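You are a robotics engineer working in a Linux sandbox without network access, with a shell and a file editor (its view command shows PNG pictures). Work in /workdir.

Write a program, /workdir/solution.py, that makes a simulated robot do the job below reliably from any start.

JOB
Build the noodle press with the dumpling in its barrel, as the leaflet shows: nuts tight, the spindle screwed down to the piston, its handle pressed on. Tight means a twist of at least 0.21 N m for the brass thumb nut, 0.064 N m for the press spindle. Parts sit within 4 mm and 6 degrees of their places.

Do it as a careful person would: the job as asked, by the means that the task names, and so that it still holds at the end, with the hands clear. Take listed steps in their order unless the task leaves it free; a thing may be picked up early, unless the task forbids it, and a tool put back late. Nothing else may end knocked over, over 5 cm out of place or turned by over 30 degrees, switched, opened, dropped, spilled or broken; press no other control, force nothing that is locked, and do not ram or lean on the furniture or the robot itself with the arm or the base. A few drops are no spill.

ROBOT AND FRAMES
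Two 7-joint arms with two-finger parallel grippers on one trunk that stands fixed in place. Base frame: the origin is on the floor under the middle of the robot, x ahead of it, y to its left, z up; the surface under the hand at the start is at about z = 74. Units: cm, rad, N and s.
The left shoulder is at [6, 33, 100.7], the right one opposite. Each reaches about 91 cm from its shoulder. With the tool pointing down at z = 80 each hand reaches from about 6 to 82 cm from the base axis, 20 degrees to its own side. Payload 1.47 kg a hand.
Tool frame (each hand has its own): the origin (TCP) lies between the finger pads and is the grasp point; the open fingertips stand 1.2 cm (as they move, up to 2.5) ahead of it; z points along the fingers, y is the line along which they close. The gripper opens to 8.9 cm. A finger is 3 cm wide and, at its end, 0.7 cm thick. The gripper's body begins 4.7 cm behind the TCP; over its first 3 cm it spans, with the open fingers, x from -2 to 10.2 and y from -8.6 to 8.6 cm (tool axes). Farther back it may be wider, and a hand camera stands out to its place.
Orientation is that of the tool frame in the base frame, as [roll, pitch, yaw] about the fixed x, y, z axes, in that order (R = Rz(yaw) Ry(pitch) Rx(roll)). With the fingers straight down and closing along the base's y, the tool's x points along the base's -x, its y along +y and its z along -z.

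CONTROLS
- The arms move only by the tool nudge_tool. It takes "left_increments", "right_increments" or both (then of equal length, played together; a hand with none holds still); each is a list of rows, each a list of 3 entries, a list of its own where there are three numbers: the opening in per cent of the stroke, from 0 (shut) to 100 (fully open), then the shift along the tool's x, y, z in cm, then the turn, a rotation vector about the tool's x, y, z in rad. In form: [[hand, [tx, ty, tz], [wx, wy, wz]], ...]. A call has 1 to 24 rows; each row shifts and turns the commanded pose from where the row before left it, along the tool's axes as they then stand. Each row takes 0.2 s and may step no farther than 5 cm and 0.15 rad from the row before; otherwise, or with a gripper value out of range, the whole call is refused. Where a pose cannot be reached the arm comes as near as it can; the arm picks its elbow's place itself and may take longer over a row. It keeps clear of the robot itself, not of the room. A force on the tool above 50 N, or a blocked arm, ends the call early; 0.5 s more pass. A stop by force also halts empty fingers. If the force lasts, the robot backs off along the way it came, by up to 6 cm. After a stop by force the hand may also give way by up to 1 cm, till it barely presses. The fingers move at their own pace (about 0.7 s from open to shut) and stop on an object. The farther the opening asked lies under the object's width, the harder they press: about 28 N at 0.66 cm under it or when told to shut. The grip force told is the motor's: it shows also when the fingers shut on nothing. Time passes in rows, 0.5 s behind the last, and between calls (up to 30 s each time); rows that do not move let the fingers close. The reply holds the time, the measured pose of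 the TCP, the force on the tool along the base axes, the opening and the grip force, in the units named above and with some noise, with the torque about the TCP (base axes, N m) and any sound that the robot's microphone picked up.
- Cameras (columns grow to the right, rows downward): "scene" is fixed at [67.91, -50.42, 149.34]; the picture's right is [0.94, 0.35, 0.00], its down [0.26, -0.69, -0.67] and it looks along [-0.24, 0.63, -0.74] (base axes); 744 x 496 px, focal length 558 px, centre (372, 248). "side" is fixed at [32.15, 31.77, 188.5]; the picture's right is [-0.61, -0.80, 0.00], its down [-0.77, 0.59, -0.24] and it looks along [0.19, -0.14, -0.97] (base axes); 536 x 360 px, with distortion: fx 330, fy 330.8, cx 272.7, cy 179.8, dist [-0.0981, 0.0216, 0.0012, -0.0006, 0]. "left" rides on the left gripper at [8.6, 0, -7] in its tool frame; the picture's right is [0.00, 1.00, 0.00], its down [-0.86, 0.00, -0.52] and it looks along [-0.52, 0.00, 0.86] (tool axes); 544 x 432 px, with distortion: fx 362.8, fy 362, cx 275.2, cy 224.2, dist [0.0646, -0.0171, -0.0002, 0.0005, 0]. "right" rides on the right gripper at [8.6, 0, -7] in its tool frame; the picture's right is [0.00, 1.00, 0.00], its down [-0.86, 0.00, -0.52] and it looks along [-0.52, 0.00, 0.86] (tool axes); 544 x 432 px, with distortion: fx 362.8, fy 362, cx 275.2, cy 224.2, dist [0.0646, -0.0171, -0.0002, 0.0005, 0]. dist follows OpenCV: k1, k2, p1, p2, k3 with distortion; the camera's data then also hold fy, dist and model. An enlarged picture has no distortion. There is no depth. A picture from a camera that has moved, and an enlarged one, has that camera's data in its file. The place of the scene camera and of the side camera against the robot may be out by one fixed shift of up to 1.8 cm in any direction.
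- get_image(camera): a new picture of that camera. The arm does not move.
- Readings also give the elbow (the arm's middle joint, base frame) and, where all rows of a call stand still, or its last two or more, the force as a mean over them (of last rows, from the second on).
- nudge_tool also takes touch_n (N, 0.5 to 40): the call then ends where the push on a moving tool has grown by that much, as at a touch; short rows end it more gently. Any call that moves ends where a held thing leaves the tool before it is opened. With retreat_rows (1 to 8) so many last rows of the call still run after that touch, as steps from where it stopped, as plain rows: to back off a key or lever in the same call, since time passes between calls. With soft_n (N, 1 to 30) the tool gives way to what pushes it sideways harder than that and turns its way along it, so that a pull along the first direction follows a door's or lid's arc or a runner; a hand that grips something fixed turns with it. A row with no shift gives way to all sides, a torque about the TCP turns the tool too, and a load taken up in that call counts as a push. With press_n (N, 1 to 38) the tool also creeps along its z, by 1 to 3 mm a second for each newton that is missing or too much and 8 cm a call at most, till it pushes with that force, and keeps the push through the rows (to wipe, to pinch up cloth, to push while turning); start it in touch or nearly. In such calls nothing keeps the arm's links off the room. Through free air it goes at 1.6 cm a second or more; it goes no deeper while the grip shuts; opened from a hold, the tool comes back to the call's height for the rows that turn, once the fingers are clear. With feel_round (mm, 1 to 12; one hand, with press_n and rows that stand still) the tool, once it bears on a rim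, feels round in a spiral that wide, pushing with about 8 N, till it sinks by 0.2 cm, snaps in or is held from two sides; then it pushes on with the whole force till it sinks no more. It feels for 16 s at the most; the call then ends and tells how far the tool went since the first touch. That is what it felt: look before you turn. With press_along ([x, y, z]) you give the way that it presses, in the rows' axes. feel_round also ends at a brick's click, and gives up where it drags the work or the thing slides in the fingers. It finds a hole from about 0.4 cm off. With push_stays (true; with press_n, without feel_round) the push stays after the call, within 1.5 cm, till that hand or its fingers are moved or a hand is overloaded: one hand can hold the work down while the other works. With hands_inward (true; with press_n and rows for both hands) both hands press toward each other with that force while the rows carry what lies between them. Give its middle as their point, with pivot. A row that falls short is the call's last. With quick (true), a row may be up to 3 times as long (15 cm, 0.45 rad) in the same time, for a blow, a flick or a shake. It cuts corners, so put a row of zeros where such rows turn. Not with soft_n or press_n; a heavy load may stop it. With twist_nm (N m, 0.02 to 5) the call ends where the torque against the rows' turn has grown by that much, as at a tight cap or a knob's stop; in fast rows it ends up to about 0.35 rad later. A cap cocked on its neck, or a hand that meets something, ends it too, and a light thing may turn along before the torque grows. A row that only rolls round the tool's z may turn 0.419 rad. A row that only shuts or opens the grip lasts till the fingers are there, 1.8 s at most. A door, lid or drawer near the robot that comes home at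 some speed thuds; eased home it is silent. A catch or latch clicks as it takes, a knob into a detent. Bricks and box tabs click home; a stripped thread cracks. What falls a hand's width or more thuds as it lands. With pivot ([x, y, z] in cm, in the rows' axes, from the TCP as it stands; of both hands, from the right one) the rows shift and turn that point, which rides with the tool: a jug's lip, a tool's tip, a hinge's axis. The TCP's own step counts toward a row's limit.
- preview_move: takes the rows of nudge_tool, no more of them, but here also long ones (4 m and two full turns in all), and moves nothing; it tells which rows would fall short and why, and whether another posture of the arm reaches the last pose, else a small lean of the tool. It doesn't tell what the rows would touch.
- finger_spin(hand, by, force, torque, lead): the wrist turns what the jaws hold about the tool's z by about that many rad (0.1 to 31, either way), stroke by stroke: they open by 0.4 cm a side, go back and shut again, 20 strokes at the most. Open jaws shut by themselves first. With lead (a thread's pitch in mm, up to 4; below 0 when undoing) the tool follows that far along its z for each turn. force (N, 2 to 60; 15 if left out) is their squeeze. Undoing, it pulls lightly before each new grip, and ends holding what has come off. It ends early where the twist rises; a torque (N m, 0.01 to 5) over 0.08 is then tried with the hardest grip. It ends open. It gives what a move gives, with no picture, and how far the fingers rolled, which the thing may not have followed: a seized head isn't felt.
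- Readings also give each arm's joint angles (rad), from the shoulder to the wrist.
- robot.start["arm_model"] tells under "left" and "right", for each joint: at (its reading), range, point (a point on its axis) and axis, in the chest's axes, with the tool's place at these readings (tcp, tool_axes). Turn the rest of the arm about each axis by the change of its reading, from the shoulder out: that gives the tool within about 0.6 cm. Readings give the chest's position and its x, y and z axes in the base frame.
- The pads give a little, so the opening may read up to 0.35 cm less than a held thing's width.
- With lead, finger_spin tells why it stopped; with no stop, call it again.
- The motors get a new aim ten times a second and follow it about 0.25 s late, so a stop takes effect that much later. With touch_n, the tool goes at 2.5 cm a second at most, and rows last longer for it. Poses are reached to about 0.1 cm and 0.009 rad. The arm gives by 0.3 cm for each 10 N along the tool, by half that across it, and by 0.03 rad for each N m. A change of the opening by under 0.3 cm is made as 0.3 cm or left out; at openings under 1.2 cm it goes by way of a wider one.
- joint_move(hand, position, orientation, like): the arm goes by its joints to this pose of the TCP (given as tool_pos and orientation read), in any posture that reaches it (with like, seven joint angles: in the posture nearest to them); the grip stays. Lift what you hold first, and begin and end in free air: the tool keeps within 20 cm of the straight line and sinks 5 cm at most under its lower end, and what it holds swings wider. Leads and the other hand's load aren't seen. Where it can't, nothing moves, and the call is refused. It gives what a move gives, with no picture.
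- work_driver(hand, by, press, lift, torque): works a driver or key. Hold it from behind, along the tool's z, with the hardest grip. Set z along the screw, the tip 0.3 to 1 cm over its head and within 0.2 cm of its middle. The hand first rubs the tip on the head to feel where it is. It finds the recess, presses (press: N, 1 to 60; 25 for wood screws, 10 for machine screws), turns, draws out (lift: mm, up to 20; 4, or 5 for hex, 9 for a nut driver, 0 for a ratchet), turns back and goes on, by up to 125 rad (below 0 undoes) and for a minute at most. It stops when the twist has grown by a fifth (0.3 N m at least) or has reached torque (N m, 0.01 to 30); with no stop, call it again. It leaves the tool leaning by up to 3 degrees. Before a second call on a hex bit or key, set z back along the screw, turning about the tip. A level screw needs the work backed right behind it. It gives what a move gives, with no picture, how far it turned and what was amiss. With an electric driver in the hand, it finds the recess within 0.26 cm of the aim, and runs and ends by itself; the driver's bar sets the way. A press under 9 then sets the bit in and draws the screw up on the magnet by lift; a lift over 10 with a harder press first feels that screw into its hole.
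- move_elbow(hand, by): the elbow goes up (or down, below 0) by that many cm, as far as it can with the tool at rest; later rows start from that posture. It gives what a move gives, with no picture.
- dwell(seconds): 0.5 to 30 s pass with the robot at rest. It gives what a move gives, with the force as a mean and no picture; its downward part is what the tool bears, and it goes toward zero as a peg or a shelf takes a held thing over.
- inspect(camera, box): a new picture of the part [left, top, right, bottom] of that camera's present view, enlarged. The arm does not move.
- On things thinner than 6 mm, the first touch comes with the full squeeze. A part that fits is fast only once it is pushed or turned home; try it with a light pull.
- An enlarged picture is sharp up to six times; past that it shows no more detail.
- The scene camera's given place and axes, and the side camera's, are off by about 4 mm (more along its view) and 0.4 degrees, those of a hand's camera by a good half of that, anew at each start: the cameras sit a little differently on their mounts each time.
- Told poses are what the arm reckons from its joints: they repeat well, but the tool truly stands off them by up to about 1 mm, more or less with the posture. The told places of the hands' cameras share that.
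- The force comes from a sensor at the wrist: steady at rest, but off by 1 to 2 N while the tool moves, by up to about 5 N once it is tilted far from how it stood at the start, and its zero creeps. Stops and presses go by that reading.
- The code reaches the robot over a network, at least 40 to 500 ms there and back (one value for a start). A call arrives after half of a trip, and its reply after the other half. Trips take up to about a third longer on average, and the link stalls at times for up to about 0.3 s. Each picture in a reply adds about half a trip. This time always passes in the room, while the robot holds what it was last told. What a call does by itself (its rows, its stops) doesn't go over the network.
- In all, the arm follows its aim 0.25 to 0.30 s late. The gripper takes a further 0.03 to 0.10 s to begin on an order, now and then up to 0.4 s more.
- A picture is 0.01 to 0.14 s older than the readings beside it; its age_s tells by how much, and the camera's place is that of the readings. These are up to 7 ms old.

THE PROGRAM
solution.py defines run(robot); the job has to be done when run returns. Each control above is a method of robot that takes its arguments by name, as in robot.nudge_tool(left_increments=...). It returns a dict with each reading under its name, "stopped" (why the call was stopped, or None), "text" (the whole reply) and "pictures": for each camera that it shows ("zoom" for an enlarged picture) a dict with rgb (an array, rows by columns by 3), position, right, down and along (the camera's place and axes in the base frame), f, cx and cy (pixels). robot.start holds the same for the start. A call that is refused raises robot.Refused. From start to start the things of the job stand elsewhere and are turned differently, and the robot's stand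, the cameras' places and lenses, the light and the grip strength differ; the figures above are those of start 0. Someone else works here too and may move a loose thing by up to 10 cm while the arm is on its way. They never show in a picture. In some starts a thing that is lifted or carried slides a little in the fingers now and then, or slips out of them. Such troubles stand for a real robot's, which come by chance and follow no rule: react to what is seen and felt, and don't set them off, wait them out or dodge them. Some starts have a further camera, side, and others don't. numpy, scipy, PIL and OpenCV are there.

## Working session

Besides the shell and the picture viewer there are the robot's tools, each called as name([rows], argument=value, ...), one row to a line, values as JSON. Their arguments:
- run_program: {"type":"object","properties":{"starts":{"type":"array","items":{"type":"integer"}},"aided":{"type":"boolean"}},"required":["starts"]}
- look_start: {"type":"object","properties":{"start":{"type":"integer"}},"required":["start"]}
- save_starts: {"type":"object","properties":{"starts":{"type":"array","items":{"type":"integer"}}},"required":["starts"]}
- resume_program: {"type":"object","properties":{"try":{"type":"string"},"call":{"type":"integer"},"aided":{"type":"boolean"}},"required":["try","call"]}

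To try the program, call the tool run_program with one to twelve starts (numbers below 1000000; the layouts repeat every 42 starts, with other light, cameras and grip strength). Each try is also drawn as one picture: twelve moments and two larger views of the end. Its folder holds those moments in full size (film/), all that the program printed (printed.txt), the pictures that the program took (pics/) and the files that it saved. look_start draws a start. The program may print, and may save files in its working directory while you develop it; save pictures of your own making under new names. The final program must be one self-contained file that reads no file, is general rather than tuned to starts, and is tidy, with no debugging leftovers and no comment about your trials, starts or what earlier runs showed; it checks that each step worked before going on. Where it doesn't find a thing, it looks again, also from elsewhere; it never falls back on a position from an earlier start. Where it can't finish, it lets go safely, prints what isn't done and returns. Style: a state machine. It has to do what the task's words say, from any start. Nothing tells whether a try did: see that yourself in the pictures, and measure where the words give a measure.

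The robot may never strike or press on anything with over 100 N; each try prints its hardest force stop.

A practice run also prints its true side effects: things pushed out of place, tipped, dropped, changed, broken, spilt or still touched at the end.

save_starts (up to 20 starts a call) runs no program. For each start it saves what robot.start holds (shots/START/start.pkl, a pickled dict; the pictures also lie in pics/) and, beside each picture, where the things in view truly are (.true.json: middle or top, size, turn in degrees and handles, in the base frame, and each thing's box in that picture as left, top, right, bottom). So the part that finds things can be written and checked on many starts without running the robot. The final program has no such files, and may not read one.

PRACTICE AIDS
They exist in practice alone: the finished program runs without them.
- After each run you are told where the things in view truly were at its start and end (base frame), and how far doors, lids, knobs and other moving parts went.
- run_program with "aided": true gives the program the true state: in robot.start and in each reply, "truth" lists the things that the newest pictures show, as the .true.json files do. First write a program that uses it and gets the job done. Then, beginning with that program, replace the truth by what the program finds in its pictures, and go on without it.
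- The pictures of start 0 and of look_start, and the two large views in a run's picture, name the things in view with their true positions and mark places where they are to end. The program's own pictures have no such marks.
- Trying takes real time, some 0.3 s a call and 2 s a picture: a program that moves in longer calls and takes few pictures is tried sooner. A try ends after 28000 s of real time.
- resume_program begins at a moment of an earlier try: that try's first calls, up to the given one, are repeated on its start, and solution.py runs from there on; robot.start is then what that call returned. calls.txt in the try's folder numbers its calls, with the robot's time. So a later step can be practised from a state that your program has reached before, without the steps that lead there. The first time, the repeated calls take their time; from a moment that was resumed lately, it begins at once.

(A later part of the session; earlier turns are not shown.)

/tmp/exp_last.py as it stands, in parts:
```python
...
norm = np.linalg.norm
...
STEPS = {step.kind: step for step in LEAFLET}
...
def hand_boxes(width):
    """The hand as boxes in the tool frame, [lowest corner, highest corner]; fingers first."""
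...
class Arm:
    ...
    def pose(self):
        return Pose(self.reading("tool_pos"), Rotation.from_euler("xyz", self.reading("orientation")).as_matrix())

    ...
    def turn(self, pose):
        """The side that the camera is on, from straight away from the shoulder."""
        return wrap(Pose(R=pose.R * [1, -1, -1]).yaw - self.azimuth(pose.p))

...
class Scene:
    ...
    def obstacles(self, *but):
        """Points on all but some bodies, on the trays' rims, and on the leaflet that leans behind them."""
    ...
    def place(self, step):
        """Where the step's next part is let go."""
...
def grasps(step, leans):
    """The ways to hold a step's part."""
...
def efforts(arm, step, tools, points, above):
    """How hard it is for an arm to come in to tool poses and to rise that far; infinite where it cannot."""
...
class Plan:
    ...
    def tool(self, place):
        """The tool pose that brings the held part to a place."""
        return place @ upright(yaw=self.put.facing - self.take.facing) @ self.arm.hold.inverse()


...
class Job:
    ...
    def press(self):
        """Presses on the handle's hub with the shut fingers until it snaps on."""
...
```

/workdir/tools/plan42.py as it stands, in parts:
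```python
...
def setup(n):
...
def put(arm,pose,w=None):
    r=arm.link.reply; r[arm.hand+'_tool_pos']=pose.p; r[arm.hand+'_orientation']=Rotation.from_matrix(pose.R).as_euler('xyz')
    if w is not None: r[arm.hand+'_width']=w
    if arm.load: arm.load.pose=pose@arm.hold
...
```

```bash
cd /workdir; cat src/a_geometry.py; cat tools/plan42.py; cat dev/x6.py; cat dev/z_debug.py
```

```text
"""Builds the noodle press from the parts on the two trays, in the leaflet's order.

Parts are found by fitting their drawn shapes to the edges in the hand cameras' pictures.
Lengths are in cm, angles in rad, forces in N and twists in N m.
"""
import contextlib
import copy
import enum
import functools
import itertools
import math
import operator
import re
from dataclasses import dataclass, replace

import cv2
import numpy as np
from scipy.spatial.transform import Rotation

# ---------------------------------------------------------------------------- geometry

UP = np.array([0.0, 0.0, 1.0])
THIRD = 2 * math.pi / 3
rad = math.radians
norm = np.linalg.norm
first = operator.itemgetter(0)


def rot(vector):
    return Rotation.from_rotvec(vector).as_matrix()


def rotvec(matrix):
    return Rotation.from_matrix(matrix).as_rotvec()


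def wrap(angle, period=2 * math.pi):
    return (angle + period / 2) % period - period / 2


def polar(radius, angle, z=0.0):
    return np.array([radius * math.cos(angle), radius * math.sin(angle), z])


def heading(vector):
    return math.atan2(vector[1], vector[0])


class Pose:
    """A place p and a turn R; `a @ b` chains two poses and `a(points)` maps points."""

    def __init__(self, p=(0, 0, 0), R=None):
        self.p = np.array(p, float)
        self.R = np.eye(3) if R is None else R

    def __matmul__(self, other):
        return Pose(self.p + self.R @ other.p, self.R @ other.R)

    def __call__(self, points):
        return np.asarray(points) @ self.R.T + self.p

    def __add__(self, shift):
        return Pose(self.p + shift, self.R)

    def local(self, points):
        return (np.asarray(points) - self.p) @ self.R

    def inverse(self):
        return Pose(-self.R.T @ self.p, self.R.T)

    @property
    def yaw(self):
        return math.atan2(self.R[1, 0] - self.R[0, 1], self.R[0, 0] + self.R[1, 1])

    @property
    def tilt(self):
        return math.acos(min(1.0, max(-1.0, self.R[2, 2])))


def upright(p=(0, 0, 0), yaw=0.0):
    return Pose(p, rot(yaw * UP))


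def tool_axes(facing, lean=0.0, roll=0.0):
    """Fingers down, the camera on the side `facing`, then leant that way and rolled sideways."""
    return rot(facing * UP) @ rot([roll, 0, 0]) @ rot([0, -lean, 0]) @ np.diag([1.0, -1, -1])


class Prism:
    """A convex polygon, grown by a radius that changes with height: (z, radius) pairs."""

    def __init__(self, profile, corners=((0, 0),), pose=None, hole=False):
        self.z, self.r = np.array(profile, float).T
        self.corners = np.array(corners, float)[:, :2]
        self.pose = pose or Pose()
        self.hole = hole

    def distance(self, points):
        """Roughly the distance of points from the surface, below zero inside."""
        points = self.pose.local(points)
        x, y, z = points[..., 0], points[..., 1], points[..., 2]
        if len(self.corners) == 1:
            across = np.hypot(x - self.corners[0, 0], y - self.corners[0, 1])
        else:
            across, inside = np.inf, len(self.corners) > 2
            for a, b in zip(self.corners, np.roll(self.corners, -1, 0)):
                (ex, ey), dx, dy = b - a, x - a[0], y - a[1]
                t = np.clip((dx * ex + dy * ey) / (ex * ex + ey * ey), 0, 1)
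                across = np.minimum(across, np.hypot(dx - t * ex, dy - t * ey))
                inside = inside & (ex * dy > ey * dx)
            across = np.where(inside, -across, across)
        ends = np.maximum(self.z[0] - z, z - self.z[-1]) - (0.1 if self.hole else 0)
        return np.maximum(across - np.interp(z, self.z, self.r), ends)

    def ring(self, z, radius, spacing):
        """Points round the prism at one height, and the tangents there."""
        def middles(length, least=0):
            count = max(least, round(length / spacing))
            return (np.arange(count) + 0.5) / max(count, 1)

        points, angles = [], []
        after = np.roll(self.corners, -1, 0)
        bend = 2 * math.pi / len(self.corners)
        for a, b in zip(self.corners, after):
            normal = heading(b - a) - math.pi / 2
            run = middles(norm(b - a), 2 if norm(b - a) else 0)
            arc = middles(radius * bend, round(bend * 1.3) if radius else 0)
            points += [a + run[:, None] * (b - a), np.tile(b, (len(arc), 1))]
            angles += [np.full(len(run), normal), normal + bend * arc]
        angles = np.concatenate(angles)
        cos, sin, zero = np.cos(angles), np.sin(angles), np.zeros(len(angles))
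        points = np.c_[np.concatenate(points) + radius * np.c_[cos, sin], zero + z]
        return self.pose(points), np.c_[-sin, cos, zero] @ self.pose.R.T

    def flanks(self, eye, spacing):
        """Points on the outline of a round prism's side as seen from eye, and the tangents."""
        eye = self.pose.local(eye) - [*self.corners[0], 0]
        for z0, z1, r0, r1 in zip(self.z, self.z[1:], self.r, self.r[1:]):
            if len(self.corners) > 1 or self.hole or z1 - z0 < spacing / 2:
                continue
            slope = (r1 - r0) / (z1 - z0)
            cosine = (r0 + slope * (eye[2] - z0)) / (norm(eye[:2]) + 1e-9)
            count = round((z1 - z0) / spacing + 0.5)
            t = ((np.arange(count) + 0.5) / count)[:, None]
            for side in (-1, 1) if abs(cosine) < 1 else ():
                angle = heading(eye) + side * math.acos(cosine)
                a, b = polar(r0, angle, z0), polar(r1, angle, z1)
                points = a + t * (b - a) + [*self.corners[0], 0]
                yield self.pose(points), np.tile(self.pose.R @ (b - a) / norm(b - a), (count, 1))


class Shape:
    """Prisms less the holes in them.

    It looks the same after a turn by period (0: after any turn). Of a smooth shape only the
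    outline shows as an edge.
    """

    def __init__(self, *prisms, period=0.0, smooth=False):
        self.prisms, self.period, self.smooth = prisms, period, smooth
        skin, rings = [], []
        for prism in prisms:
            levels = np.union1d(prism.z[[0, -1]], np.arange(prism.z[0], prism.z[-1], 0.8))
            skin += [prism.ring(z, np.interp(z, prism.z, prism.r), 0.8)[0] for z in levels]
            for z, radius in zip(prism.z, prism.r):
                points, tangents = prism.ring(z, radius, 0.2 + 0.04 * (radius + np.ptp(prism.corners)))
                solids = [other for other in prisms if other is not prism and not (other.hole or prism.hole)]
                free = np.ones(len(points), bool)
                for other in solids:
                    free &= other.distance(points + (0.01 if z < prism.z[-1] else -0.01) * UP) > 0
                rings.append((points[free], tangents[free]))
        self.skin, self.rings = np.concatenate(skin), rings
        self.height = self.skin[:, 2].max()
        self.radius = norm(self.skin[:, :2], axis=1).max()
        self.middle = self.height / 2 * UP

    def distance(self, points):
        distance = np.inf
        for prism in self.prisms:
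            own = prism.distance(points)
            distance = np.maximum(distance, -own) if prism.hole else np.minimum(distance, own)
        return distance

    def resting(self, tilt):
        """The pose in which the shape lies on the floor over the origin, tipped that far about its y axis."""
        R = rot([0, tilt, 0])
        return Pose([-(R @ self.middle)[0], 0, -(self.skin @ R[2]).min()], R)

    def hides(self, points, eye, through=False):
        """Which points the shape hides from eye (with through: also which it stands behind)."""
        rays = eye - points
        rays /= norm(rays, axis=1, keepdims=True)
        steps = np.r_[0.06:0.7:0.12, 0.8:4:0.25, 4:max(self.height, self.radius) + 4:0.5]
        steps = np.r_[steps, -steps[:16]] if through else steps
        return self.distance(points[:, None] + steps[:, None] * rays[:, None]).min(1) < -0.012

    def edges(self, eye):
        """Points on the edges that show from eye, and their tangents, in the shape's frame."""
        found = self.rings + [flank for prism in self.prisms for flank in prism.flanks(eye, 0.4)]
        points, tangents = (np.concatenate(each) for each in zip(*found))
        rays = eye - points
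        seen = np.abs((rays * tangents).sum(1)) < 0.9 * norm(rays, axis=1) + (np.abs(tangents[:, 2]) > 0.9) * 99
        seen &= (np.abs(self.distance(points)) < 0.03) & ~self.hides(points, eye, self.smooth)
        return points[seen], tangents[seen]
import sys; sys.path.insert(0,'/workdir/tools')
from vis import *
class FakeRobot:
    class Refused(Exception): pass
    def __init__(s,n): s.start=pickle.load(open(f'/workdir/shots/{n}/start.pkl','rb'))
def setup(n):
    B=world(n); link=Link(FakeRobot(n)); link.reply=dict(link.reply); arms=[Arm(link,h) for h in('left','right')]
    sc=Scene(); sc.press=[b for b in B if b.kind=='foot']; sc.loose=[b for b in B if b.kind!='foot']
    f=sc.press[0].pose; f.R=rot(wrap(f.yaw,THIRD)*UP)
    legs=sorted([b for b in B if b.kind=='leg'],key=lambda b:b.pose.p[1]); ty=wrap(heading(legs[2].pose.p-legs[0].pose.p)-math.pi/2)
    for dy in (-31.4,32.5):
        P=upright([*(f.p[:2]),0],ty)@Pose([-1.4,dy,0]); sc.trays.append(Tray(P(np.array([[-16.9,-19.5,0],[16.9,-19.5,0],[16.9,19.5,0],[-16.9,19.5,0]]))[:,:2]))
    sc.holders=[Body('holder',upright([*b.pose.p[:2],TRAY])) for b in B if b.kind in('leg','spindle','sleeve')]
    return link,arms,sc
def put(arm,pose,w=None):
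    r=arm.link.reply; r[arm.hand+'_tool_pos']=pose.p; r[arm.hand+'_orientation']=Rotation.from_matrix(pose.R).as_euler('xyz')
    if w is not None: r[arm.hand+'_width']=w
    if arm.load: arm.load.pose=pose@arm.hold
def go(arm,goal,sc):
    t=time.time(); a=arm.pose; way=route(arm,goal,sc); put(arm,goal)
    return f"{sum(norm(p.p-q.p) for p,q in zip([a]+way,way)):.0f}cm/{time.time()-t:.1f}s"
if __name__=='__main__':
  for n in map(int,sys.argv[1:]):
    link,arms,sc=setup(n); print('== start',n,sc.press[0].pose.p,{k:sum(b.kind==k for b in sc.loose) for k in STEPS if sum(b.kind==k for b in sc.loose)!=STEPS[k].count})
    for a in arms: put(a,a.parking)
    for step in LEAFLET:
      for k in range(step.count):
        try:
          part=min([b for b in sc.loose if b.kind==step.kind],key=lambda b:norm(b.pose.p-sc.press[0].pose.p))
          while 1:
            t=time.time(); pl=plan_for(arms,step,part,sc,[]); t=time.time()-t; a=pl.arm; place=pl.spot or sc.place(step)
            o=arms[a is arms[0]]; r0=go(o,o.parking,sc)
            put(a,a.pose,step.opening); r1=go(a,pl.take.near(part.pose)+4*UP,sc); put(a,part.pose@pl.take.pose,step.width); a.take(part)
            pts=sc.obstacles(part); g1=clearance(pts,a.pose,step.opening); s1=a.slack([a.pose])[0]; f1=math.degrees(a.turn(a.pose)); lo=lowest(a.pose,step.width)-TRAY
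            put(a,a.pose+3.5*UP); r2=go(a,pl.tool(place)+((0 if pl.spot else step.entry)+3.5+step.sag)*UP,sc); put(a,pl.tool(place))
            print(f"{step.kind:9s}{a.hand:6s}lean {pl.take.lean:3d} turn {f1:5.0f} {math.degrees(a.turn(a.pose)):5.0f} gap {g1:.1f} {clearance(pts,a.pose,step.opening):.1f} slack {s1:.2f} {a.slack([a.pose])[0]:.2f} low {lo:.2f} plan {t:.1f}s {r0} {r1} {r2}", 'RELAY %s'%place.p.round() if pl.spot else '')
            a.load=None; put(a,pl.put.near(place),step.opening)
            if not pl.spot: break
          if step.thread:
            a,run=plan_strokes(arms,step,part.pose,sc.obstacles(part)); print('   strokes',a.hand,run[0].lean,len(run))
            part.pose=part.pose+(step.thread.home-step.seat)*UP
        except Trouble as e:
          print('!!!',step.kind,e); 
          for a in arms: a.load=None; put(a,a.parking)
          part.pose=sc.place(step)
        if step.kind=='dumpling': part.pose=part.pose+-4.6*UP
        sc.loose.remove(part); sc.press.append(part)
def hand_points(tool, width):
    """Points all through a hand."""
    cube = np.array(list(itertools.product(*[np.linspace(0, 1, 4)] * 3)))
    return tool(np.concatenate([low + cube * (high - low) for low, high in hand_boxes(width)]))


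def plan_steadying(arm, scene, busy):
    foot, points, best = scene.press[0], scene.obstacles(*scene.press[:2]), (-math.inf, None)
    spots = [foot.pose(polar(7.7, k * THIRD + rad(angle), 1.4)) for k in range(3) for angle in (40, 60, 80)]
    options = [(spot, tool_axes(arm.azimuth(spot) + rad(turn), rad(lean)))
               for spot, turn, lean in itertools.product(spots, range(-100, 101, 25), (20, 35, 50))]
    tools = [Pose(spot - R @ [-1.5, 0, fingertip(0)], R) for spot, R in options]
    dish = scene.press[1].skin
    for tool, slack in zip(tools, np.minimum(arm.slack(tools), arm.slack([tool + 5 * UP for tool in tools]))):
        if slack > 0 and clearance(dish, tool, 0) > 0.6:
            gap = min(clearance(points, tool + rise * UP, 0) for rise in (0, 5))
            apart = norm(hand_points(tool, 0)[::3, None] - busy[::3], axis=-1).min()
            worth = min(apart, 12) + 2 * gap + 3 * min(slack, 0.5)
            if gap > 1.5 and apart > 4 and worth > best[0]:
                best = (worth, tool, gap, apart, slack)
    return best


def experiment(job):
    import json
    arm, step, link, scene = job.arm, job.step, job.link, job.scene
    other = job.arms[arm is job.arms[0]]
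    rng = np.random.default_rng(int(link.reply['clock'] * 1000))
    out = open('exp.txt', 'w')
    def truth():
        T = link.reply.get('truth', [])
        f = [t for t in T if t['name'].endswith('foot')]
        if not f: return None
        f = f[0]; near = [t for t in T if t['name'].split()[-1] in ('dish', 'leg')]
        near.sort(key=lambda t: t['name'])
        return [round(link.reply['clock'], 1)] + [[*t['centre'], t['yaw'], t['tilt']] for t in [f] + near] + [other.reading('ft_force')]
    def fpose(T): return upright([*T[1][:2], 74], rad(T[1][3]))
    link.call('get_image', camera='scene'); T0 = truth(); print('T0', T0)
    F0, seat0 = fpose(T0), arm.pose
    tip0 = arm.load.pose.p.copy()
    busy = np.r_[hand_points(arm.pose, 3), hand_points(arm.pose @ Pose(-step.back * UP), 6)]
    best = plan_steadying(other, scene, busy)
    if best[1] is None: print('no pose'); return
    tool = best[1]; print('steady', other.hand, tool.p, best[2:])
    ob = scene.obstacles
    scene.obstacles = lambda *but: np.r_[ob(*but), busy]
    other.grip(0)
    other.move(*route(other, tool + 3 * UP, scene))
    print('touch', other.creep(-4 * UP, 5, 0.12), other.pose.p - tool.p, truth())
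    other.nudge([(STILL, STILL)] * 14, press_n=22, press_along=(-UP @ other.pose.R).tolist(), push_stays=True)
    print('pressed', other.pose.p - tool.p, other.reading('ft_force'), arm.reading('ft_force'), arm.reading('ft_torque'), truth())
    arm.load = None
    try:
      for k in range(70):
        rec = dict(k=k, lean=job.plan.take.lean)
        if k:
            T = truth()
            if not T or len(T) < 7: link.call('get_image', camera='scene'); T = truth()
            if len(T) < 7 or max(t[4] for t in T[3:6]) > 3 or T[1][4] > 0: print('bad', T); break
            M = fpose(T) @ F0.inverse(); seat = M @ seat0; tip = M(tip0); near = seat @ Pose(-step.back * UP)
            arm.follow([*arm.between(arm.pose, near), *arm.between(near, seat, 2.5), seat, seat])
            arm.grip(0)
            if arm.width < 0.5: break
            seat = arm.pose
            d = np.r_[rng.normal(0, 0.04, 2), 0]; r = rng.normal(0, [0.009, 0.009, 0.02]); rec['d'], rec['r'] = d.round(2).tolist(), (r * 57.3).round(1).tolist()
            goal = Pose(tip + d, rot(r)) @ Pose(-tip) @ seat
            arm.follow([seat + 0.9 * UP, goal + 0.9 * UP, goal + 0.3 * UP]); rec['stop'] = arm.creep(-1.0 * UP, 6, 0.1)
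            rec['dz'] = round(arm.pose.p[2] - seat.p[2], 2)
        rec['f'], rec['t'] = arm.reading('ft_force'), arm.reading('ft_torque')
        S = [truth()]
        arm.asked = 6
        rec['cut'] = arm.follow([arm.pose, arm.pose, *arm.between(arm.pose, arm.pose @ Pose(-step.back * UP), 2.5)]); S.append(truth())
        for _ in range(12):
            if S[-1] and S[-2] and S[-1][1:-1] == S[-2][1:-1]: break
            link.call('dwell', seconds=0.5); S.append(truth())
        rec['S'] = S
        print(json.dumps(rec), file=out, flush=True)
    except Trouble as e: print(e)
    print('cycles', k, 'clock', link.reply['clock'])


# ======================= development wrapper =======================
import io, pickle, base64, time, traceback, zlib
np.set_printoptions(suppress=True, precision=2, linewidth=200)
_G = globals()
class _P(pickle.Pickler):
    def persistent_id(s, o):
        if isinstance(o, type) and _G.get(o.__name__) is o and o is not Rotation: return ('c', o.__name__)
        if isinstance(o, Link): return ('l', 0)
        if isinstance(o, np.ndarray) and o.size > 200000: return ('n', 0)
        if isinstance(o, Step): return ('s', o.kind)
def _dumps(o):
    b = io.BytesIO(); _P(b).dump(o); return b.getvalue()
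def _loads(b, link):
    class U(pickle.Unpickler):
        def persistent_load(s, i): return _G[i[1]] if i[0] == 'c' else link if i[0] == 'l' else None if i[0] == 'n' else STEPS[i[1]]
    return U(io.BytesIO(b)).load()
_D = dict(n=0, job=None, state=None, snaps=[], looks=[], log=None, pics=0, truth=[])
def _log(*a):
    if _D['log'] is None: _D['log'] = open('log.txt', 'w')
    print(*a, file=_D['log'], flush=True)
_call0 = Link.call
def _call(self, control, **k):
    try: r = _call0(self, control, **k)
    finally: _D['n'] += 1
    hand = k.get('hand') or k.get('camera') or ('left' if 'left_increments' in k else 'right' if 'right_increments' in k else (_D['job'].arm.hand if _D['job'].arm else 'left'))
    opts = {a: (np.round(b, 2).tolist() if not isinstance(b, (str, bool)) else b) for a, b in k.items() if 'incre' not in a and a not in ('hand', 'camera', 'press_along', 'like', 'orientation', 'position')}
    rows = k.get(hand + '_increments')
    extra = [l for l in r['text'].split('\n') if not l.startswith(('clock', 'left_', 'right_', 'chest', 'left joints', 'right joints', 'picture'))]
    if hand in ('left', 'right'):
        g = lambda n: np.array(r[f'{hand}_{n}'])
        _log(f"   #{_D['n']} [{r['clock']:.1f}] {hand[0].upper()} {control[:5]} {len(rows) if rows else ''} {opts or ''} p{g('tool_pos')} f{g('ft_force')} t{g('ft_torque')} w{g('width')} g{g('gripper_force')} q{g('joint angles')[[2,3,6]]}", ' | '.join(extra)[:200] if control != 'get_image' else '')
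    if control == 'get_image': _D['pics'] += 1; _D['truth'] = r.get('truth', [])
    return r
Link.call = _call
_look0 = Arm.look
def _look(self):
    v = _look0(self); job = _D['job']
    _D['looks'].append(dict(n=_D['n'], pic=_D['pics'], hand=self.hand, state=_D['state'].name, job=zlib.compress(_dumps(job)), p=self.pose.p, R=self.pose.R, width=self.width, truth=_D['truth']))
    if job.todo and _D['state'].name != 'SURVEY':
        for t in _D['truth']:
            if t['name'].endswith(job.step.kind) and job.part and norm(np.array(t['centre']) - job.part.middle) < 6:
                _log('      TRUE', t['name'], t['centre'], t['yaw'], t['tilt'], t['foot_top_z'])
    return v
Arm.look = _look
_fit0 = fit
def fit(views, groups, reach, others=(), mount_play=np.zeros(6)):
    before = [g.bodies[0].pose for g in groups]
    x = _fit0(views, groups, reach, others, mount_play)
    if _D['state'].name not in ('SURVEY', 'SEARCH') and not _D.get('quiet'):
        for g, b in zip(groups, before):
            o = g.bodies[0]; l = likeness(views, g.bodies, others)
            _log(f"      fit {o.kind}{'+' if len(g.bodies) > 1 else ''} d{o.pose.p - b.p} r{rotvec(o.pose.R @ b.R.T) * 57.3} -> {o.pose.p} top {o.top} yaw {o.pose.yaw * 57.3:.1f} like {l if l is None else round(l, 2)}")
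    return x
_track0 = track
def track(views, bodies, *a):
    b = bodies[0].pose; _D['quiet'] = True
    l = _track0(views, bodies, *a); _D['quiet'] = False; o = bodies[0]
    _log(f"      track {o.kind}{'+' if len(bodies) > 1 else ''} d{o.pose.p - b.p} r{rotvec(o.pose.R @ b.R.T) * 57.3} -> {o.pose.p} yaw {o.pose.yaw * 57.3:.1f} like {l:.2f}")
    if norm(o.pose.p - b.p) > 0.5: _log(f"  jump {o.kind} {o.pose.p - b.p} in {_D['state'].name} (call {_D['n']})")
    return l
_enter0 = Job.enter
def _save():
    pickle.dump(dict(snaps=_D['snaps'], looks=_D['looks']), open('state.pkl', 'wb'))
def _enter(self, state):
    _D['state'] = state
    _D['snaps'].append((_D['n'], state.name, self.todo[0].kind if self.todo else '', zlib.compress(_dumps(self))))
    if STOP and state.name == STOP[0] and len(self.todo) <= STOP[1] and 'experiment' in _G: experiment(self); return State.END
    if STOP and state.name == STOP[0] and len(self.todo) <= STOP[1]: return State.FINISH if STOP[0] != 'FINISH' else State.END
    p = self.plan
    _log(f"{state.name} {self.todo[0].kind if self.todo else ''} call {_D['n']} t {self.link.reply['clock']:.0f}", f"{p.arm.hand} lean {p.take.lean} facing {p.take.facing*57.3:.0f}->{p.put.facing*57.3:.0f} {'relay' if p.spot else ''}" if state.name == 'REACH' else '')
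    try:
        nxt = _enter0(self, state)
    except Trouble as e:
        _log('TROUBLE', e); print(f"  (call {_D['n']}, {state.name})"); _D['troubles'] = _D.get('troubles', 0) + 1
        if _D['troubles'] > MAXTROUBLE: return State.END
        raise
    finally:
        _save()
    if state.name == 'SURVEY':
        _log('mounts', [a.mount.round(3).tolist() for a in self.arms])
        for b in self.scene.loose + self.scene.press: _log('   ', b.kind, b.pose.p, round(b.pose.yaw * 57.3, 1))
    if state.name == 'SEAT':
        _log(f'      gap {self.gap():.2f}')
        if _D['n'] - _D['snaps'][-1][0] > 5: print(f"  long seat {self.step.kind} (call {_D['n']})")
    return nxt
Job.enter = _enter
def run(robot):
    try:
        if RESUME:
            link = Link(robot); n, state, blob = RESUME
            job = _loads(zlib.decompress(base64.b64decode(blob)), link); _D['n'] = n; _D['job'] = job; _D['state'] = State[state]
            if 'experiment' in _G: return experiment(job)
            job.run(State[state])
        else:
            _D['job'] = job = Job(robot); job.run()
        print('clock', job.link.reply['clock'], 'calls', _D['n'], 'left to do', len(job.todo))
    except Exception:
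        print(traceback.format_exc()); _log(traceback.format_exc())
```

```bash
cd /workdir; cat src/c_vision.py; cat tools/vis.py | head -60
```

```text
# ------------------------------------------------------------------------------ vision

CAMERA = np.array([8.6, 0.0, -7.0])      # a hand camera's place in the tool frame
SIGHT = np.array([-0.516, 0.0, 0.856])   # and the way it looks
FAINT, LIKELY, CLEAR = 0.27, 0.36, 0.45  # the likeness of a part that may be there, that is, and that is in plain view


def fingertip(width):
    """How far the fingertips stand ahead of the TCP at an opening."""
    return math.sqrt(5.5 ** 2 - (width / 2 - 0.9) ** 2) - 3.0


def hand_boxes(width):
    """The hand as boxes in the tool frame, [lowest corner, highest corner]; fingers first."""
    end, half = fingertip(width), width / 2
    knuckle = min(half + 5.3, 0.27 * width + 6.2)
    finger = [[(-1.5, half, end - 1), (1.5, half + 0.7, end)],
              [(-1.5, half, end - 4.2), (1.5, half + 1.5, end - 1)],
              [(-1.2, half + 0.3, end - 6), (1.2, half + 2.8, end - 3.0)],
              [(-0.7, half + 1, end - 10), (0.7, knuckle, end - 5.5)]]
    mirrored = [[(lo[0], -hi[1], lo[2]), (hi[0], -lo[1], hi[2])] for lo, hi in finger]
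    return np.array(finger + mirrored + [
        [(-2.6, -5.1, -8), (2.6, 5.1, -4.7)], [(-3.6, -5.1, -16), (3.6, 5.1, -8)],
        [(-5.5, -1.6, -12), (-3.2, 1.6, -8.4)], [(-5, -5, -30), (5, 5, -16)],
        [(3.6, -0.5, -13), (7.1, 0.5, -10)], [(7.1, -0.5, -12), (8.5, 0.5, -9)],
        [(7.6, -1.2, -10), (11, 1.2, -6.7)]], float)


class View:
    """A picture without distortion, its camera's pose, and the hand that carries the camera."""

    def __init__(self, picture, tool, width, mount):
        self.f, self.centre = picture["f"], np.array([picture["cx"], picture["cy"]])
        rgb = np.ascontiguousarray(picture["rgb"], np.uint8)
        if "dist" in picture:
            def matrix(fy):
                return np.array([[self.f, 0, picture["cx"] - 0.5], [0, fy, picture["cy"] - 0.5], [0, 0, 1]])
            maps = cv2.initUndistortRectifyMap(matrix(picture.get("fy", self.f)), np.array(picture["dist"], float),
                                               None, matrix(self.f), rgb.shape[1::-1], cv2.CV_32FC1)
            rgb = cv2.remap(rgb, *maps, cv2.INTER_LINEAR, borderMode=cv2.BORDER_REPLICATE)
        self.rgb = cv2.GaussianBlur(rgb.astype(np.float32), (0, 0), 0.8)
        self.tone = np.sqrt(self.rgb + 4)
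        self.size = np.array(rgb.shape[1::-1])
        axes = np.array([picture[key] for key in ("right", "down", "along")], float).T
        self.told = Pose(picture["position"], Rotation.from_matrix(axes).as_matrix())
        self.tool, self.width, self.fields = tool, width, {}
        self.remount(mount)

    def remount(self, mount):
        """Corrects the camera's pose by a shift and a turn in the tool frame."""
        R, self.mount = self.tool.R, mount.copy()
        self.camera = Pose(self.told.p + R @ mount[:3], rot(R @ mount[3:]) @ self.told.R)

    def at(self, tool):
        """The same camera with the hand elsewhere, to tell what it would show."""
        view = copy.copy(self)
        view.tool, view.camera = tool, tool @ self.tool.inverse() @ self.camera
        return view

    def project(self, points):
        """Pixel coordinates and depths of points."""
        local = self.camera.local(points)
        depth = np.maximum(local[..., 2], 0.1)
        return local[..., :2] * (self.f / depth[..., None]) + self.centre - 0.5, depth

    def normals(self, points, tangents):
        """Unit normals, in the picture, of edges through points."""
        normals = np.cross(self.camera.local(points), tangents @ self.camera.R)[..., :2]
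        return normals / (norm(normals, axis=-1, keepdims=True) + 1e-9)

    def shows(self, points):
        """Which points lie in the picture and not behind the fingers."""
        pixels, depth = self.project(points)
        shown = ((pixels > 9) & (pixels < self.size - 10)).all(-1) & (depth > 1)
        rays = self.tool.local(points) - CAMERA + 1e-9
        for box in hand_boxes(self.width)[:8]:
            low, high = (box[0] - CAMERA) / rays, (box[1] - CAMERA) / rays
            enter, leave = np.minimum(low, high).max(-1), np.maximum(low, high).min(-1)
            shown &= (enter > leave) | (enter > 0.98)
        return shown

    @staticmethod
    def sample(image, pixels):
        found = cv2.remap(image, pixels.reshape(-1, pixels.shape[-2], 2).astype(np.float32), None, cv2.INTER_LINEAR)
        return found.reshape(*pixels.shape[:-1], -1)

    def colours(self, points):
        return self.sample(self.rgb, self.project(points)[0])

    def field(self, blur):
        """The edges' direction at each pixel, as a doubled angle's cosine and sine; zero where none."""
        blur = round(2 ** (round(2 * math.log2(max(blur, 0.7))) / 2), 1)
        if blur not in self.fields:
            tone = cv2.GaussianBlur(self.tone, (0, 0), max(0.3 * blur, 0.3))
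            dx, dy = cv2.Sobel(tone, -1, 1, 0, scale=0.125), cv2.Sobel(tone, -1, 0, 1, scale=0.125)
            xx, yy, xy = ((a * b).sum(-1) for a, b in ((dx, dx), (dy, dy), (dx, dy)))
            tensor = cv2.GaussianBlur(np.dstack([xx - yy, 2 * xy, xx + yy]), (0, 0), blur)
            floor = 2 * np.median(tensor[::4, ::4, 2]) + 0.02 / blur
            self.fields[blur] = tensor[..., :2] / (tensor[..., 2:] + floor)
        return self.fields[blur]

    def agreement(self, pixels, normals, blur):
        """How well the picture's edges run as expected at the pixels: 1 fully, 0 by chance."""
        found = self.sample(self.field(blur), pixels)
        x, y = normals[..., 0], normals[..., 1]
        return found[..., 0] * (x * x - y * y) + found[..., 1] * 2 * x * y

    def nearest_edges(self, pixels, normals, reach):
        """Distances in pixels along the normals to the likeliest edge, and weights for them."""
        steps = np.linspace(-1, 1, 33) * reach[:, None]
        line = pixels[:, None] + steps[..., None] * normals[:, None]
        aside = normals[:, None, ::-1] * [1, -1]
        ahead, behind = (sum(self.sample(self.rgb, line + shift * aside + side * normals[:, None])
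                             for shift in (-1.5, 0, 1.5)) / 3 for side in (1, -1))
        strength = norm(ahead - behind, axis=-1) / (2 * np.sqrt(ahead.mean((1, 2)) + 4)[:, None])
        peak = np.zeros(strength.shape, bool)
        peak[:, 1:-1] = (strength[:, 1:-1] > strength[:, :-2]) & (strength[:, 1:-1] >= strength[:, 2:])
        trust = strength ** 2 / (strength ** 2 + 0.25)
        likely = peak * trust * strength ** 0.3 * np.exp(-2 * np.linspace(-1, 1, 33) ** 2)
        best, rows = np.clip(likely.argmax(1), 1, 31), np.arange(len(pixels))
        before, at, after = (strength[rows, best + k] for k in (-1, 0, 1))
        fine = np.clip((before - after) / (2 * (before - 2 * at + after) - 1e-9), -0.5, 0.5)
        return steps[rows, best] + fine * reach / 16, (peak * trust)[rows, best]


def outline(bodies, view, others=()):
    """The bodies' edges that nothing known hides in a view: points and tangents."""
    found, eye = [], view.camera.p
    for body in bodies:
        points, tangents = body.shape.edges(body.pose.local(eye))
        points, tangents = body.pose(points), tangents @ body.pose.R.T
        shown = visible(points, view, {*bodies, *others} - {body})
        found.append((points[shown], tangents[shown]))
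    return tuple(np.concatenate(each) for each in zip(*found))


def visible(points, view, bodies):
    """Which points a view shows past some bodies."""
    shown = view.shows(points)
    for body in bodies:
        if shown.any():
            shown[shown] = ~screens(body, points[shown], view.camera.p)
    return shown


def screens(body, points, eye):
    """Which points a body hides from eye."""
    points, eye = body.pose.local(points), body.pose.local(eye)
    rays = eye - points + 1e-9
    low, high = (body.shape.skin.min(0) - points) / rays, (body.shape.skin.max(0) - points) / rays
    enter = np.maximum(np.minimum(low, high).max(1), 0.1 / norm(rays, axis=1))
    leave = np.minimum(np.maximum(low, high).min(1), 1)
    near, hidden = enter < leave, np.zeros(len(points), bool)
    if near.any():
        along = np.linspace(enter[near], leave[near], 20).T
        hidden[near] = body.shape.distance(points[near, None] + along[..., None] * rays[near, None]).min(1) < 0
    return hidden


def balance(normals):
    """Weights that let edges of all directions count alike, so that mere stripes score nothing."""
    sector = (np.arctan2(normals[:, 1], normals[:, 0]) * 4 / math.pi).round().astype(int) % 4
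    weights = 1 / (np.bincount(sector)[sector] + 4)
    return weights / weights.sum()


def likeness(views, bodies, others=()):
    """How well the views' edges agree with the bodies', up to 1; None where too little shows."""
    scores = []
    for view in views:
        points, tangents = outline(bodies, view, others)
        if len(points) >= 16:
            (pixels, depth), normals = view.project(points), view.normals(points, tangents)
            scores.append(view.agreement(pixels, normals, 0.05 * view.f / depth.mean()) @ balance(normals))
    return float(np.mean(scores)) if scores else None


class Group:
    """Bodies that move as one, by about `play` along and about the axes of `frame`."""

    def __init__(self, bodies, play, frame=None):
        self.bodies, self.play = bodies, np.array(play, float)
        self.frame = frame or upright(bodies[0].pose.p)
        self.motion = Pose()

    def move(self, amount):
        motion = self.frame @ Pose(amount[:3], rot(amount[3:])) @ self.frame.inverse()
        for body in self.bodies:
            body.pose = motion @ self.motion.inverse() @ body.pose
        self.motion = motion

    def pulls(self, view, points, tangents, reach):
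        """How each edge point's error depends on the group's and the camera's motion; errors; weights."""
        points, tangents = self.motion(points), tangents @ self.motion.R.T
        (pixels, depth), normals = view.project(points), view.normals(points, tangents)
        errors, weights = view.nearest_edges(pixels, normals, np.maximum(reach * view.f / depth, 3))
        across = np.c_[normals, -((pixels - view.centre) * normals).sum(1) / view.f] @ view.camera.R.T
        own = np.c_[across @ self.frame.R, np.cross(points - self.motion(self.frame.p), across) @ self.frame.R]
        mount = -np.c_[across @ view.tool.R, np.cross(points - view.camera.p, across) @ view.tool.R]
        return own, mount, errors * depth / view.f, weights / (0.02 + 0.003 * depth) ** 2


def fit(views, groups, reach, others=(), mount_play=np.zeros(6)):
    """Moves the groups onto the edges within reach in the views.

    With mount_play the camera's pose on the hand is fitted as well, and returned.
    """
    play = np.concatenate([group.play for group in groups] + [mount_play])
    free, x = play > 0, np.r_[np.zeros(6 * len(groups)), views[0].mount if views else np.zeros(6)]
    others = [*others, *(body for group in groups for body in group.bodies)]
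    for turn in range(7):
        if turn in (0, 3):
            edges = []
            for (k, group), view in itertools.product(enumerate(groups), views):
                points, tangents = outline(group.bodies, view, others)
                if len(points):
                    edges.append((k, view, group.motion.local(points), tangents @ group.motion.R))
        if not edges:
            break
        found = []
        for k, view, points, tangents in edges:
            own, mount, errors, weights = groups[k].pulls(view, points, tangents, reach)
            rows = np.zeros((len(own), len(play)))
            rows[:, 6 * k:6 * k + 6], rows[:, -6:] = own, mount
            found.append((rows[:, free], errors, weights))
        rows, errors, weights = (np.concatenate(each) for each in zip(*found))
        step, prior = np.zeros(free.sum()), play[free] ** -2
        for scale in np.array([1, 0.5, 0.3, 0.25]) * reach:
            weight = weights / (1 + ((errors - rows @ step) / scale) ** 2) ** 2
            step = np.linalg.solve(rows.T * weight @ rows + np.diag(prior),
                                   rows.T @ (weight * errors) - prior * x[free])
        x[free] += step
        for k, group in enumerate(groups):
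            group.move(x[6 * k:6 * k + 6])
        if mount_play.any():
            for view in views:
                view.remount(x[-6:])
        reach = max(0.6 * reach, 0.12)
    return x[-6:]


def sample_edges(points, tangents, weights, count):
    """So many of some edge points and their tangents, drawn by weight."""
    few = np.searchsorted(np.cumsum(weights), (np.arange(count) + 0.5) / count)
    return points[few], tangents[few]


def best_move(views, bodies, moves, step, others):
    """That one of some moves, about step apart, after which bodies agree best with the views."""
    turns, shifts = np.array([move.R.T for move in moves]), np.array([move.p for move in moves])
    scores = np.zeros(len(moves))
    for view in views:
        points, tangents = outline(bodies, view, others)
        if len(points):
            points, tangents = sample_edges(points, tangents, balance(view.normals(points, tangents)), 160)
            placed = points @ turns + shifts[:, None]
            pixels, depth = view.project(placed)
            normals = view.normals(placed, tangents @ turns)
            scores += view.agreement(pixels, normals, 0.4 * step * view.f / depth.mean()).mean(1)
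    return moves[scores.argmax()]


def track(views, bodies, frame, play, moves, step, doubt, others):
    """Fits bodies where they are believed to be, or after one of some moves if that is better by doubt.

    Returns their likeness; where they do not show that is zero, and they stay as they were.
    """
    start, best = [body.pose for body in bodies], (FAINT, None)
    for move, handicap in ((Pose(), 0), (best_move(views, bodies, moves, step, others), doubt)):
        for body, pose in zip(bodies, start):
            body.pose = move @ pose
        for reach in (2 * step, 0.25):
            fit(views, [Group(bodies, play, move @ frame)], reach, others)
        score = (likeness(views, bodies, others) or 0) - handicap
        if score > best[0]:
            best = (score, [body.pose for body in bodies])
    for body, pose in zip(bodies, best[1] or start):
        body.pose = pose
    return best[0] if best[1] else 0.0


def follow_sliding(views, bodies, step, count, others):
    """Tracks bodies that may have slid on their support, by up to count steps each way."""
    frame, has_yaw = upright(bodies[0].pose.p), bool(bodies[0].shape.period or bodies[0].is_toppled)
    shifts, turn = np.arange(-count, count + 1) * step, step / LEG_CIRCLE * has_yaw
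    moves = [frame @ upright([x, y, 0], yaw) @ frame.inverse()
             for x, y, yaw in itertools.product(shifts, shifts, np.unique(np.arange(-3, 4) * turn))]
    return track(views, bodies, frame, [2 * step, 2 * step, 0, 0, 0, turn / 3], moves, step, 0.02, others)


def follow_leaning(views, body, others):
    """Tracks a body that may have ridden up in its seat and tilted."""
    frame, tilts = upright(body.pose.p), np.linspace(-0.3, 0.3, 31)
    moves = [frame @ Pose(lift * UP, rot([x, y, 0])) @ frame.inverse()
             for x, y, lift in itertools.product(tilts, tilts, (0, 0.5, 1))]
    return track(views, [body], frame, [0.3, 0.3, 0.3, 0.04, 0.04, 0], moves, 0.4, 0.02, others)


def grid(centre, span, step, z):
    """Level points within span of centre, as rows by columns."""
    xs, ys = (middle + np.arange(-half, half + step / 2, step) for middle, half in zip(centre, span))
    return np.stack(np.broadcast_arrays(xs[:, None], ys, z), -1)


def grid_scores(views, kind, rest, places, yaws, step):
    """For each place and yaw, how well a part that rests there in pose `rest` agrees with the views."""
    @functools.cache
    def edges(slant, bearing):
        towards = rot(bearing * UP) @ rot([0, slant, 0])
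        points, tangents = shape.edges(rest.local(35 * towards[:, 2]))
        points, tangents = rest(points), tangents @ rest.R.T
        return sample_edges(points, tangents, balance(tangents @ towards), 40)

    shape, total, count = SHAPES[kind], np.zeros((len(places), len(yaws))), np.zeros(len(places))
    is_round, is_lying = len(yaws) == 1, abs(rest.R[2, 2]) < 0.99
    for view in views:
        rays = view.camera.p - places
        slants = np.round(np.arctan2(norm(rays[:, :2], axis=1), rays[:, 2]) / 0.25) * 0.25 * (is_round or is_lying)
        shown = view.shows(places + rest(shape.middle)[2] * UP)
        for slant in np.unique(slants[shown]):
            some = np.flatnonzero(shown & (slants == slant))
            blur = 0.5 * step * view.f / norm(rays[some], axis=1).mean()
            for k, yaw in enumerate(yaws):
                points, tangents = edges(slant, round(wrap(heading(rays[some].mean(0)) - yaw) * 3) / 3 * is_lying)
                turns = np.arctan2(rays[some, 1], rays[some, 0]) if is_round else np.array([yaw])
                turns = rot(turns[:, None] * UP).transpose(0, 2, 1)
                placed = places[some, None] + points @ turns
                normals = view.normals(placed, tangents @ turns)
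                total[some, k] += view.agreement(view.project(placed)[0], normals, blur).mean(1)
            count[some] += 1
    return total / (count[:, None] + 0.3)


def is_pale(views, body, in_brass=False):
    """Whether the top of a body shows whitish; brass round it makes it darker and yellower."""
    spots = body.middle + [polar(1.2, angle, 1.2) for angle in range(6)]
    red, _, blue = np.median([view.colours(spots) for view in views] or np.zeros((1, 1, 3)), (0, 1))
    brightness, blueness = (10, 0.43) if in_brass else (80, 0.6)
    return red > brightness and blueness * red < blue < 1.25 * red


def brassy_spots(views, centre, span, others):
    """The spot near centre, if any, that looks yellower than the wood in every view that shows it past the others."""
    places = grid(centre, (span, span), 0.4, TRAY + 0.8)
    least = np.full(places.shape[:2], np.inf)
    for view in views:
        red, green, blue = np.moveaxis(np.log(view.colours(places) + 10), -1, 0)
        shown = visible(places.reshape(-1, 3), view, others).reshape(least.shape)
        tint, wood = 2 * green - red - blue, shown & (red > blue + 0.2)
        if wood.any():
            tint = cv2.blur(shown * np.clip(tint - np.median(tint[wood]), 0, 0.4), (4, 4))
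            least = np.where(shown, np.minimum(least, tint), least)
    least = np.nan_to_num(least, posinf=0)
    return list(places[least >= max(least.max(), 0.13)][:1])


def socket_yaw(views, foot):
    """The yaw at which the foot's sockets lie on dark spots."""
    yaws = np.arange(-THIRD / 2, THIRD / 2, 0.01)
    probes = np.array([polar(radius, k * math.pi / 3, 3.2) for radius in (0.25, 1.05) for k in range(6)])
    spots = foot.pose.p + [[polar(LEG_CIRCLE, yaw + k * THIRD) + probes for k in range(3)] for yaw in yaws]
    scores = np.zeros(len(yaws))
    for view in views:
        tone = np.log(view.colours(spots).sum(-1) + 15)
        contrast = np.median(tone[..., 6:], -1) - tone[..., :6].mean(-1)
        scores += (np.clip(contrast, -0.3, 1) * view.shows(spots).all(-1)).sum(1)
    return yaws[scores.argmax()]


def search(views, kind, rest, centre, span, floor, most, others):
    """The likeliest places of a part within span of centre, as (likeness, body).

    The part rests in pose `rest` on floor(places), which is not a number where it cannot be.
    """
    shape = SHAPES[kind]
    period = shape.period if abs(rest.R[2, 2]) > 0.99 else 2 * math.pi
    size = norm(rest(shape.skin)[:, :2], axis=1).max()
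    step = min(max(0.4, size / 8), 1.0, min(span) / 15)
    places, found = grid(centre, span, step, 0).reshape(-1, 3), []
    places[:, 2] = floor(places)
    places = places[~np.isnan(places[:, 2])]
    yaws = np.arange(0, period, step / size) if period else [0.0]
    scores = grid_scores(views, kind, rest, places, yaws, step)
    while len(found) < most and scores.max(initial=0) > 0.08:
        at, turn = np.unravel_index(scores.argmax(), scores.shape)
        scores[norm(places - places[at], axis=1) < 1.5] = 0
        near = grid(places[at], (step, step), step / 3, places[at, 2]).reshape(-1, 3)
        turns = yaws[turn] + np.linspace(-1, 1, 7) * step / size if period else yaws
        fine = grid_scores(views, kind, rest, near, turns, step / 2)
        at, turn = np.unravel_index(fine.argmax(), fine.shape)
        body = Body(kind, upright(near[at], turns[turn]) @ rest)
        seeing = [view for view in views if view.shows(body.middle)]
        if kind == "foot":
            fit(seeing, [Group([body], [0.5, 0.5, 0, 0, 0, 0])], 0.5, others)
            body.pose = upright(body.pose.p, socket_yaw(views, body))
        fit(seeing, [Group([body], [0.5, 0.5, 0, 0, 0, 0.1 * bool(period)])], 0.4, others)
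        score = likeness(seeing, [body], others) or 0.0
        found.append((score if kind != "dumpling" or is_pale(seeing, body) else 0.0, body))
    return found


class Tray:
    """The rectangle of a blue tray."""

    def __init__(self, corners):
        self.pose = upright([*corners.mean(0), 0], wrap(heading(corners[1] - corners[0]), math.pi / 2))
        self.half = np.abs(self.pose.local(np.c_[corners, np.zeros(4)])).mean(0)[:2]
        x, y = self.half - 0.45
        self.rim = self.pose(tube(0, 0, 0, corners=[(x, y), (-x, y), (-x, -y), (x, -y)]).ring(RIM, 0, 0.5)[0])

    def depth(self, points):
        """How far inside the tray points lie."""
        return (self.half - np.abs(self.pose.local(points)[..., :2])).min(-1)


def find_trays(views, centre, span):
    places = grid(centre, span, 0.3, (TRAY + RIM) / 2)
    votes = np.zeros(places.shape[:2])
    for view in views:
        red, _, blue = np.moveaxis(view.colours(places), -1, 0)
        votes += view.shows(places) * np.where(blue > 1.25 * red + 5, 1, -1)
    mask, trays = (votes > 0).astype(np.uint8), []
    for operation, size in ((cv2.MORPH_OPEN, 3), (cv2.MORPH_CLOSE, 11), (cv2.MORPH_OPEN, 7)):
        mask = cv2.morphologyEx(mask, operation, np.ones((size, size), np.uint8))
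    for contour in cv2.findContours(mask, cv2.RETR_EXTERNAL, cv2.CHAIN_APPROX_NONE)[0]:
        if cv2.contourArea(cv2.convexHull(contour)) * 0.3 ** 2 > 300:
            points = places[contour[:, 0, 1], contour[:, 0, 0], :2]
            trays.append(Tray(cv2.boxPoints(cv2.minAreaRect(points.astype(np.float32))).astype(float)))
    return trays
import sys,json,glob,os,time,importlib.util,pickle
import numpy as np,cv2
from PIL import Image
sys.path.insert(0,'/workdir/tools')
src=''.join(open(f).read() for f in sorted(glob.glob('/workdir/src/[a-y]_*.py')))
open('/tmp/sol_mod.py','w').write(src)
sys.path.insert(0,'/tmp')
from sol_mod import *
import sol_mod as S
from mont import mont
np.set_printoptions(suppress=True,precision=3,linewidth=200)
CAMR=np.array([[0,1,0],[-0.8564,0,-0.5163],[-0.5163,0,0.8564]]).T
def pic(f):
    c=json.load(open(f.replace('.png','.json'))); c['rgb']=np.array(Image.open(f).convert('RGB')); return c
def toolof(c):
    R=np.array([c['right'],c['down'],c['along']]).T@CAMR.T
    R=Rotation.from_matrix(R).as_matrix()
    return Pose(np.array(c['position'])-R@CAMERA,R)
def load(f,width=8.89,mount=np.zeros(6),tool=None):
    c=pic(f)
    if tool is None and ('left' in os.path.basename(f) or 'right' in os.path.basename(f)): tool=toolof(c)
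    v=View(c,tool,width,mount); v.name=f; return v
def draw(view,bodies,others=(),k=2,crop=None,spacing=0.25,out=700):
    im=np.clip(view.rgb,0,255).astype(np.uint8)
    P,T=outline(bodies,view,others); s=view.shows(P); uv=view.project(P)[0]
    if crop is None: lo=np.zeros(2); sz=view.size.astype(float)
    else:
        u=uv[s] if s.any() else uv
        c=(u.min(0)+u.max(0))/2; h=(u.max(0)-u.min(0)).max()/2*1.12+6; lo=c-h; sz=np.array([2*h,2*h]); k=out/(2*h)
    M=np.array([[k,0,-lo[0]*k],[0,k,-lo[1]*k]])
    im=cv2.warpAffine(im,M,(int(sz[0]*k),int(sz[1]*k)),flags=cv2.INTER_CUBIC)
    for p,ok in zip(uv,s):
        q=((p-lo)*k*16).astype(int)
        if np.abs(q).max()<1e6: cv2.circle(im,tuple(map(int,q)),20,(255,0,0) if ok else (0,255,255),-1,cv2.LINE_AA,4)
    return Image.fromarray(im)
def truth_bodies(start):
    T={}
    for f in glob.glob(f'/workdir/shots/{start%42}/pics/*.true.json'):
        for t in json.load(open(f))['things']: T[tuple(t['centre'])]=t
    return [body_of(t) for t in T.values()]
def body_of(t):
    kind=t['name'].split()[-1]; yaw=rad(t['yaw']+90); c=np.array(t['centre']); c[2]=t['foot_top_z'][0]
    if kind in('plate','yoke'): c-=polar(1.8,yaw)
    return Body(kind,upright(c,yaw))
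def world(start):
    B=truth_bodies(start); get=lambda k:sorted([b for b in B if b.kind==k],key=lambda b:-b.pose.p[1])
    n=get('nut'); l=get('leg')
    if len(n)<3: B.append(Body('nut',upright(2*n[1].pose.p-n[0].pose.p)))
    if not get('spindle'): B.append(Body('spindle',upright(l[2].pose.p+(l[2].pose.p-l[1].pose.p)*9.5/7.5)))
    B.append(Body('handle',get('cup')[0].pose@Pose([8.3,3,0])))
    return B
def survey_views(run):
    Rf=sorted(glob.glob(f'/workdir/runs/{run}/pics/*right.png')); Lf=sorted(glob.glob(f'/workdir/runs/{run}/pics/*left.png'))
    if len(Lf)>15: Lf=[Lf[0]]+Lf[2:]
    return [load(f) for f in Lf],[load(f) for f in Rf]
MP=np.array([.3,.3,.3,.006,.006,.006])
def calibrated(run):
    B=world(int(run.split('start')[1])); L,R=survey_views(run)
    B[-1]=search(L[3:5]+L[9:10],'handle',Pose(),B[-1].pose.p,(4,4),2)[0][1]
    G=lambda:[Group([b],[.1,.1,0,0,0,0.02*bool(b.shape.period)] if b.kind!='handle' else [1,1,0,0,0,.05]) for b in B]
```

View /workdir/start0/pics/000_scene.png

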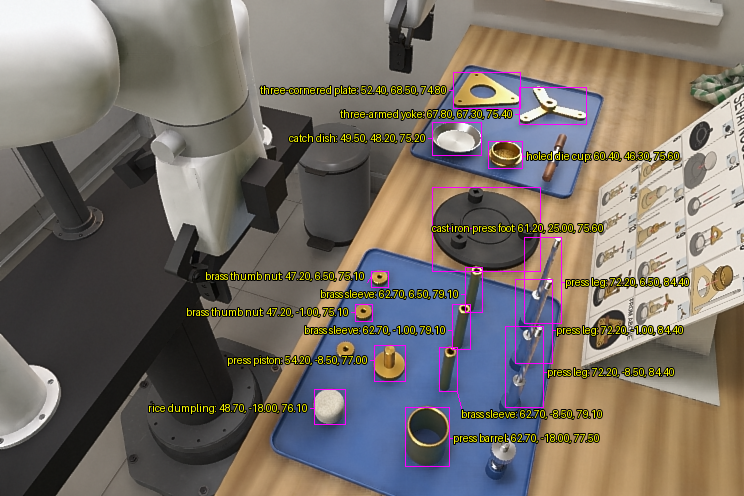

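```bash
mkdir -p /workdir/v; cd /workdir; cat > tools/hold42.py <<'EOF'
import sys; sys.path.insert(0,'/workdir/tools')
from plan42 import *
def hand_points(tool,width):
    pts=[]
    for lo,hi in hand_boxes(width):
        g=np.stack(np.meshgrid(*[np.linspace(a,b,int(np.ceil((b-a)/1.2))+1) for a,b in zip(lo,hi)]),-1).reshape(-1,3)
        pts.append(g[((g==lo)|(g==hi)).any(1)])
    return tool(np.concatenate(pts))
def build(sc,kind):
    step=STEPS[kind]; part=min([b for b in sc.loose if b.kind==kind],key=lambda b:norm(b.pose.p-sc.press[0].pose.p))
    part.pose=sc.place(step); sc.loose.remove(part); sc.press.append(part)
if __name__=='__main__':
  tips=float(sys.argv[1]); leans=eval(sys.argv[2])
  for n in map(int,sys.argv[3:]):
    link,arms,sc=setup(n); L,R=arms
    for a in arms: put(a,a.parking)
    for k in ('dish','leg','leg'): build(sc,k)
    leg=[b for b in sc.loose if b.kind=='leg'][0]; plate=[b for b in sc.loose if b.kind=='plate'][0]
    step=replace(STEPS['leg'],tips=tips,leans=leans); place=sc.place(step); pts=sc.obstacles(leg)
    out=f"{n:2d} foot {sc.press[0].pose.p[:2].round()} leg {leg.pose.p[:2].round()} "
    for lean in leans:
        G=list(grasps(step,[lean]))
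        tk=efforts(R,step,[leg.pose@g.pose for g in G],pts,8); pt=efforts(R,step,[place@g.pose for g in G],pts,8)
        f=lambda c,P:[round(math.degrees(R.turn(P@g.pose))) for g,x in zip(G,c) if x<math.inf]
        fam={g.family for g,x in zip(G,tk) if x<math.inf}&{g.family for g,x in zip(G,pt) if x<math.inf}
        out+=f"\n    {lean}: take {sorted(f(tk,leg.pose))} put {sorted(f(pt,place))} fam {len(fam)}"
    print(out)
EOF
PYTHONPATH=tools python3 tools/hold42.py 12 "(55,60,65,70,-45,-55,-65)" 0 1 2 3 5 7
```

```text
Traceback (most recent call last):
  File "/workdir/tools/hold42.py", line 2, in <module>
    from plan42 import *
  File "/workdir/tools/plan42.py", line 2, in <module>
    from vis import *
  File "/workdir/tools/vis.py", line 2, in <module>
    import numpy as np,cv2
ModuleNotFoundError: No module named 'cv2'
```

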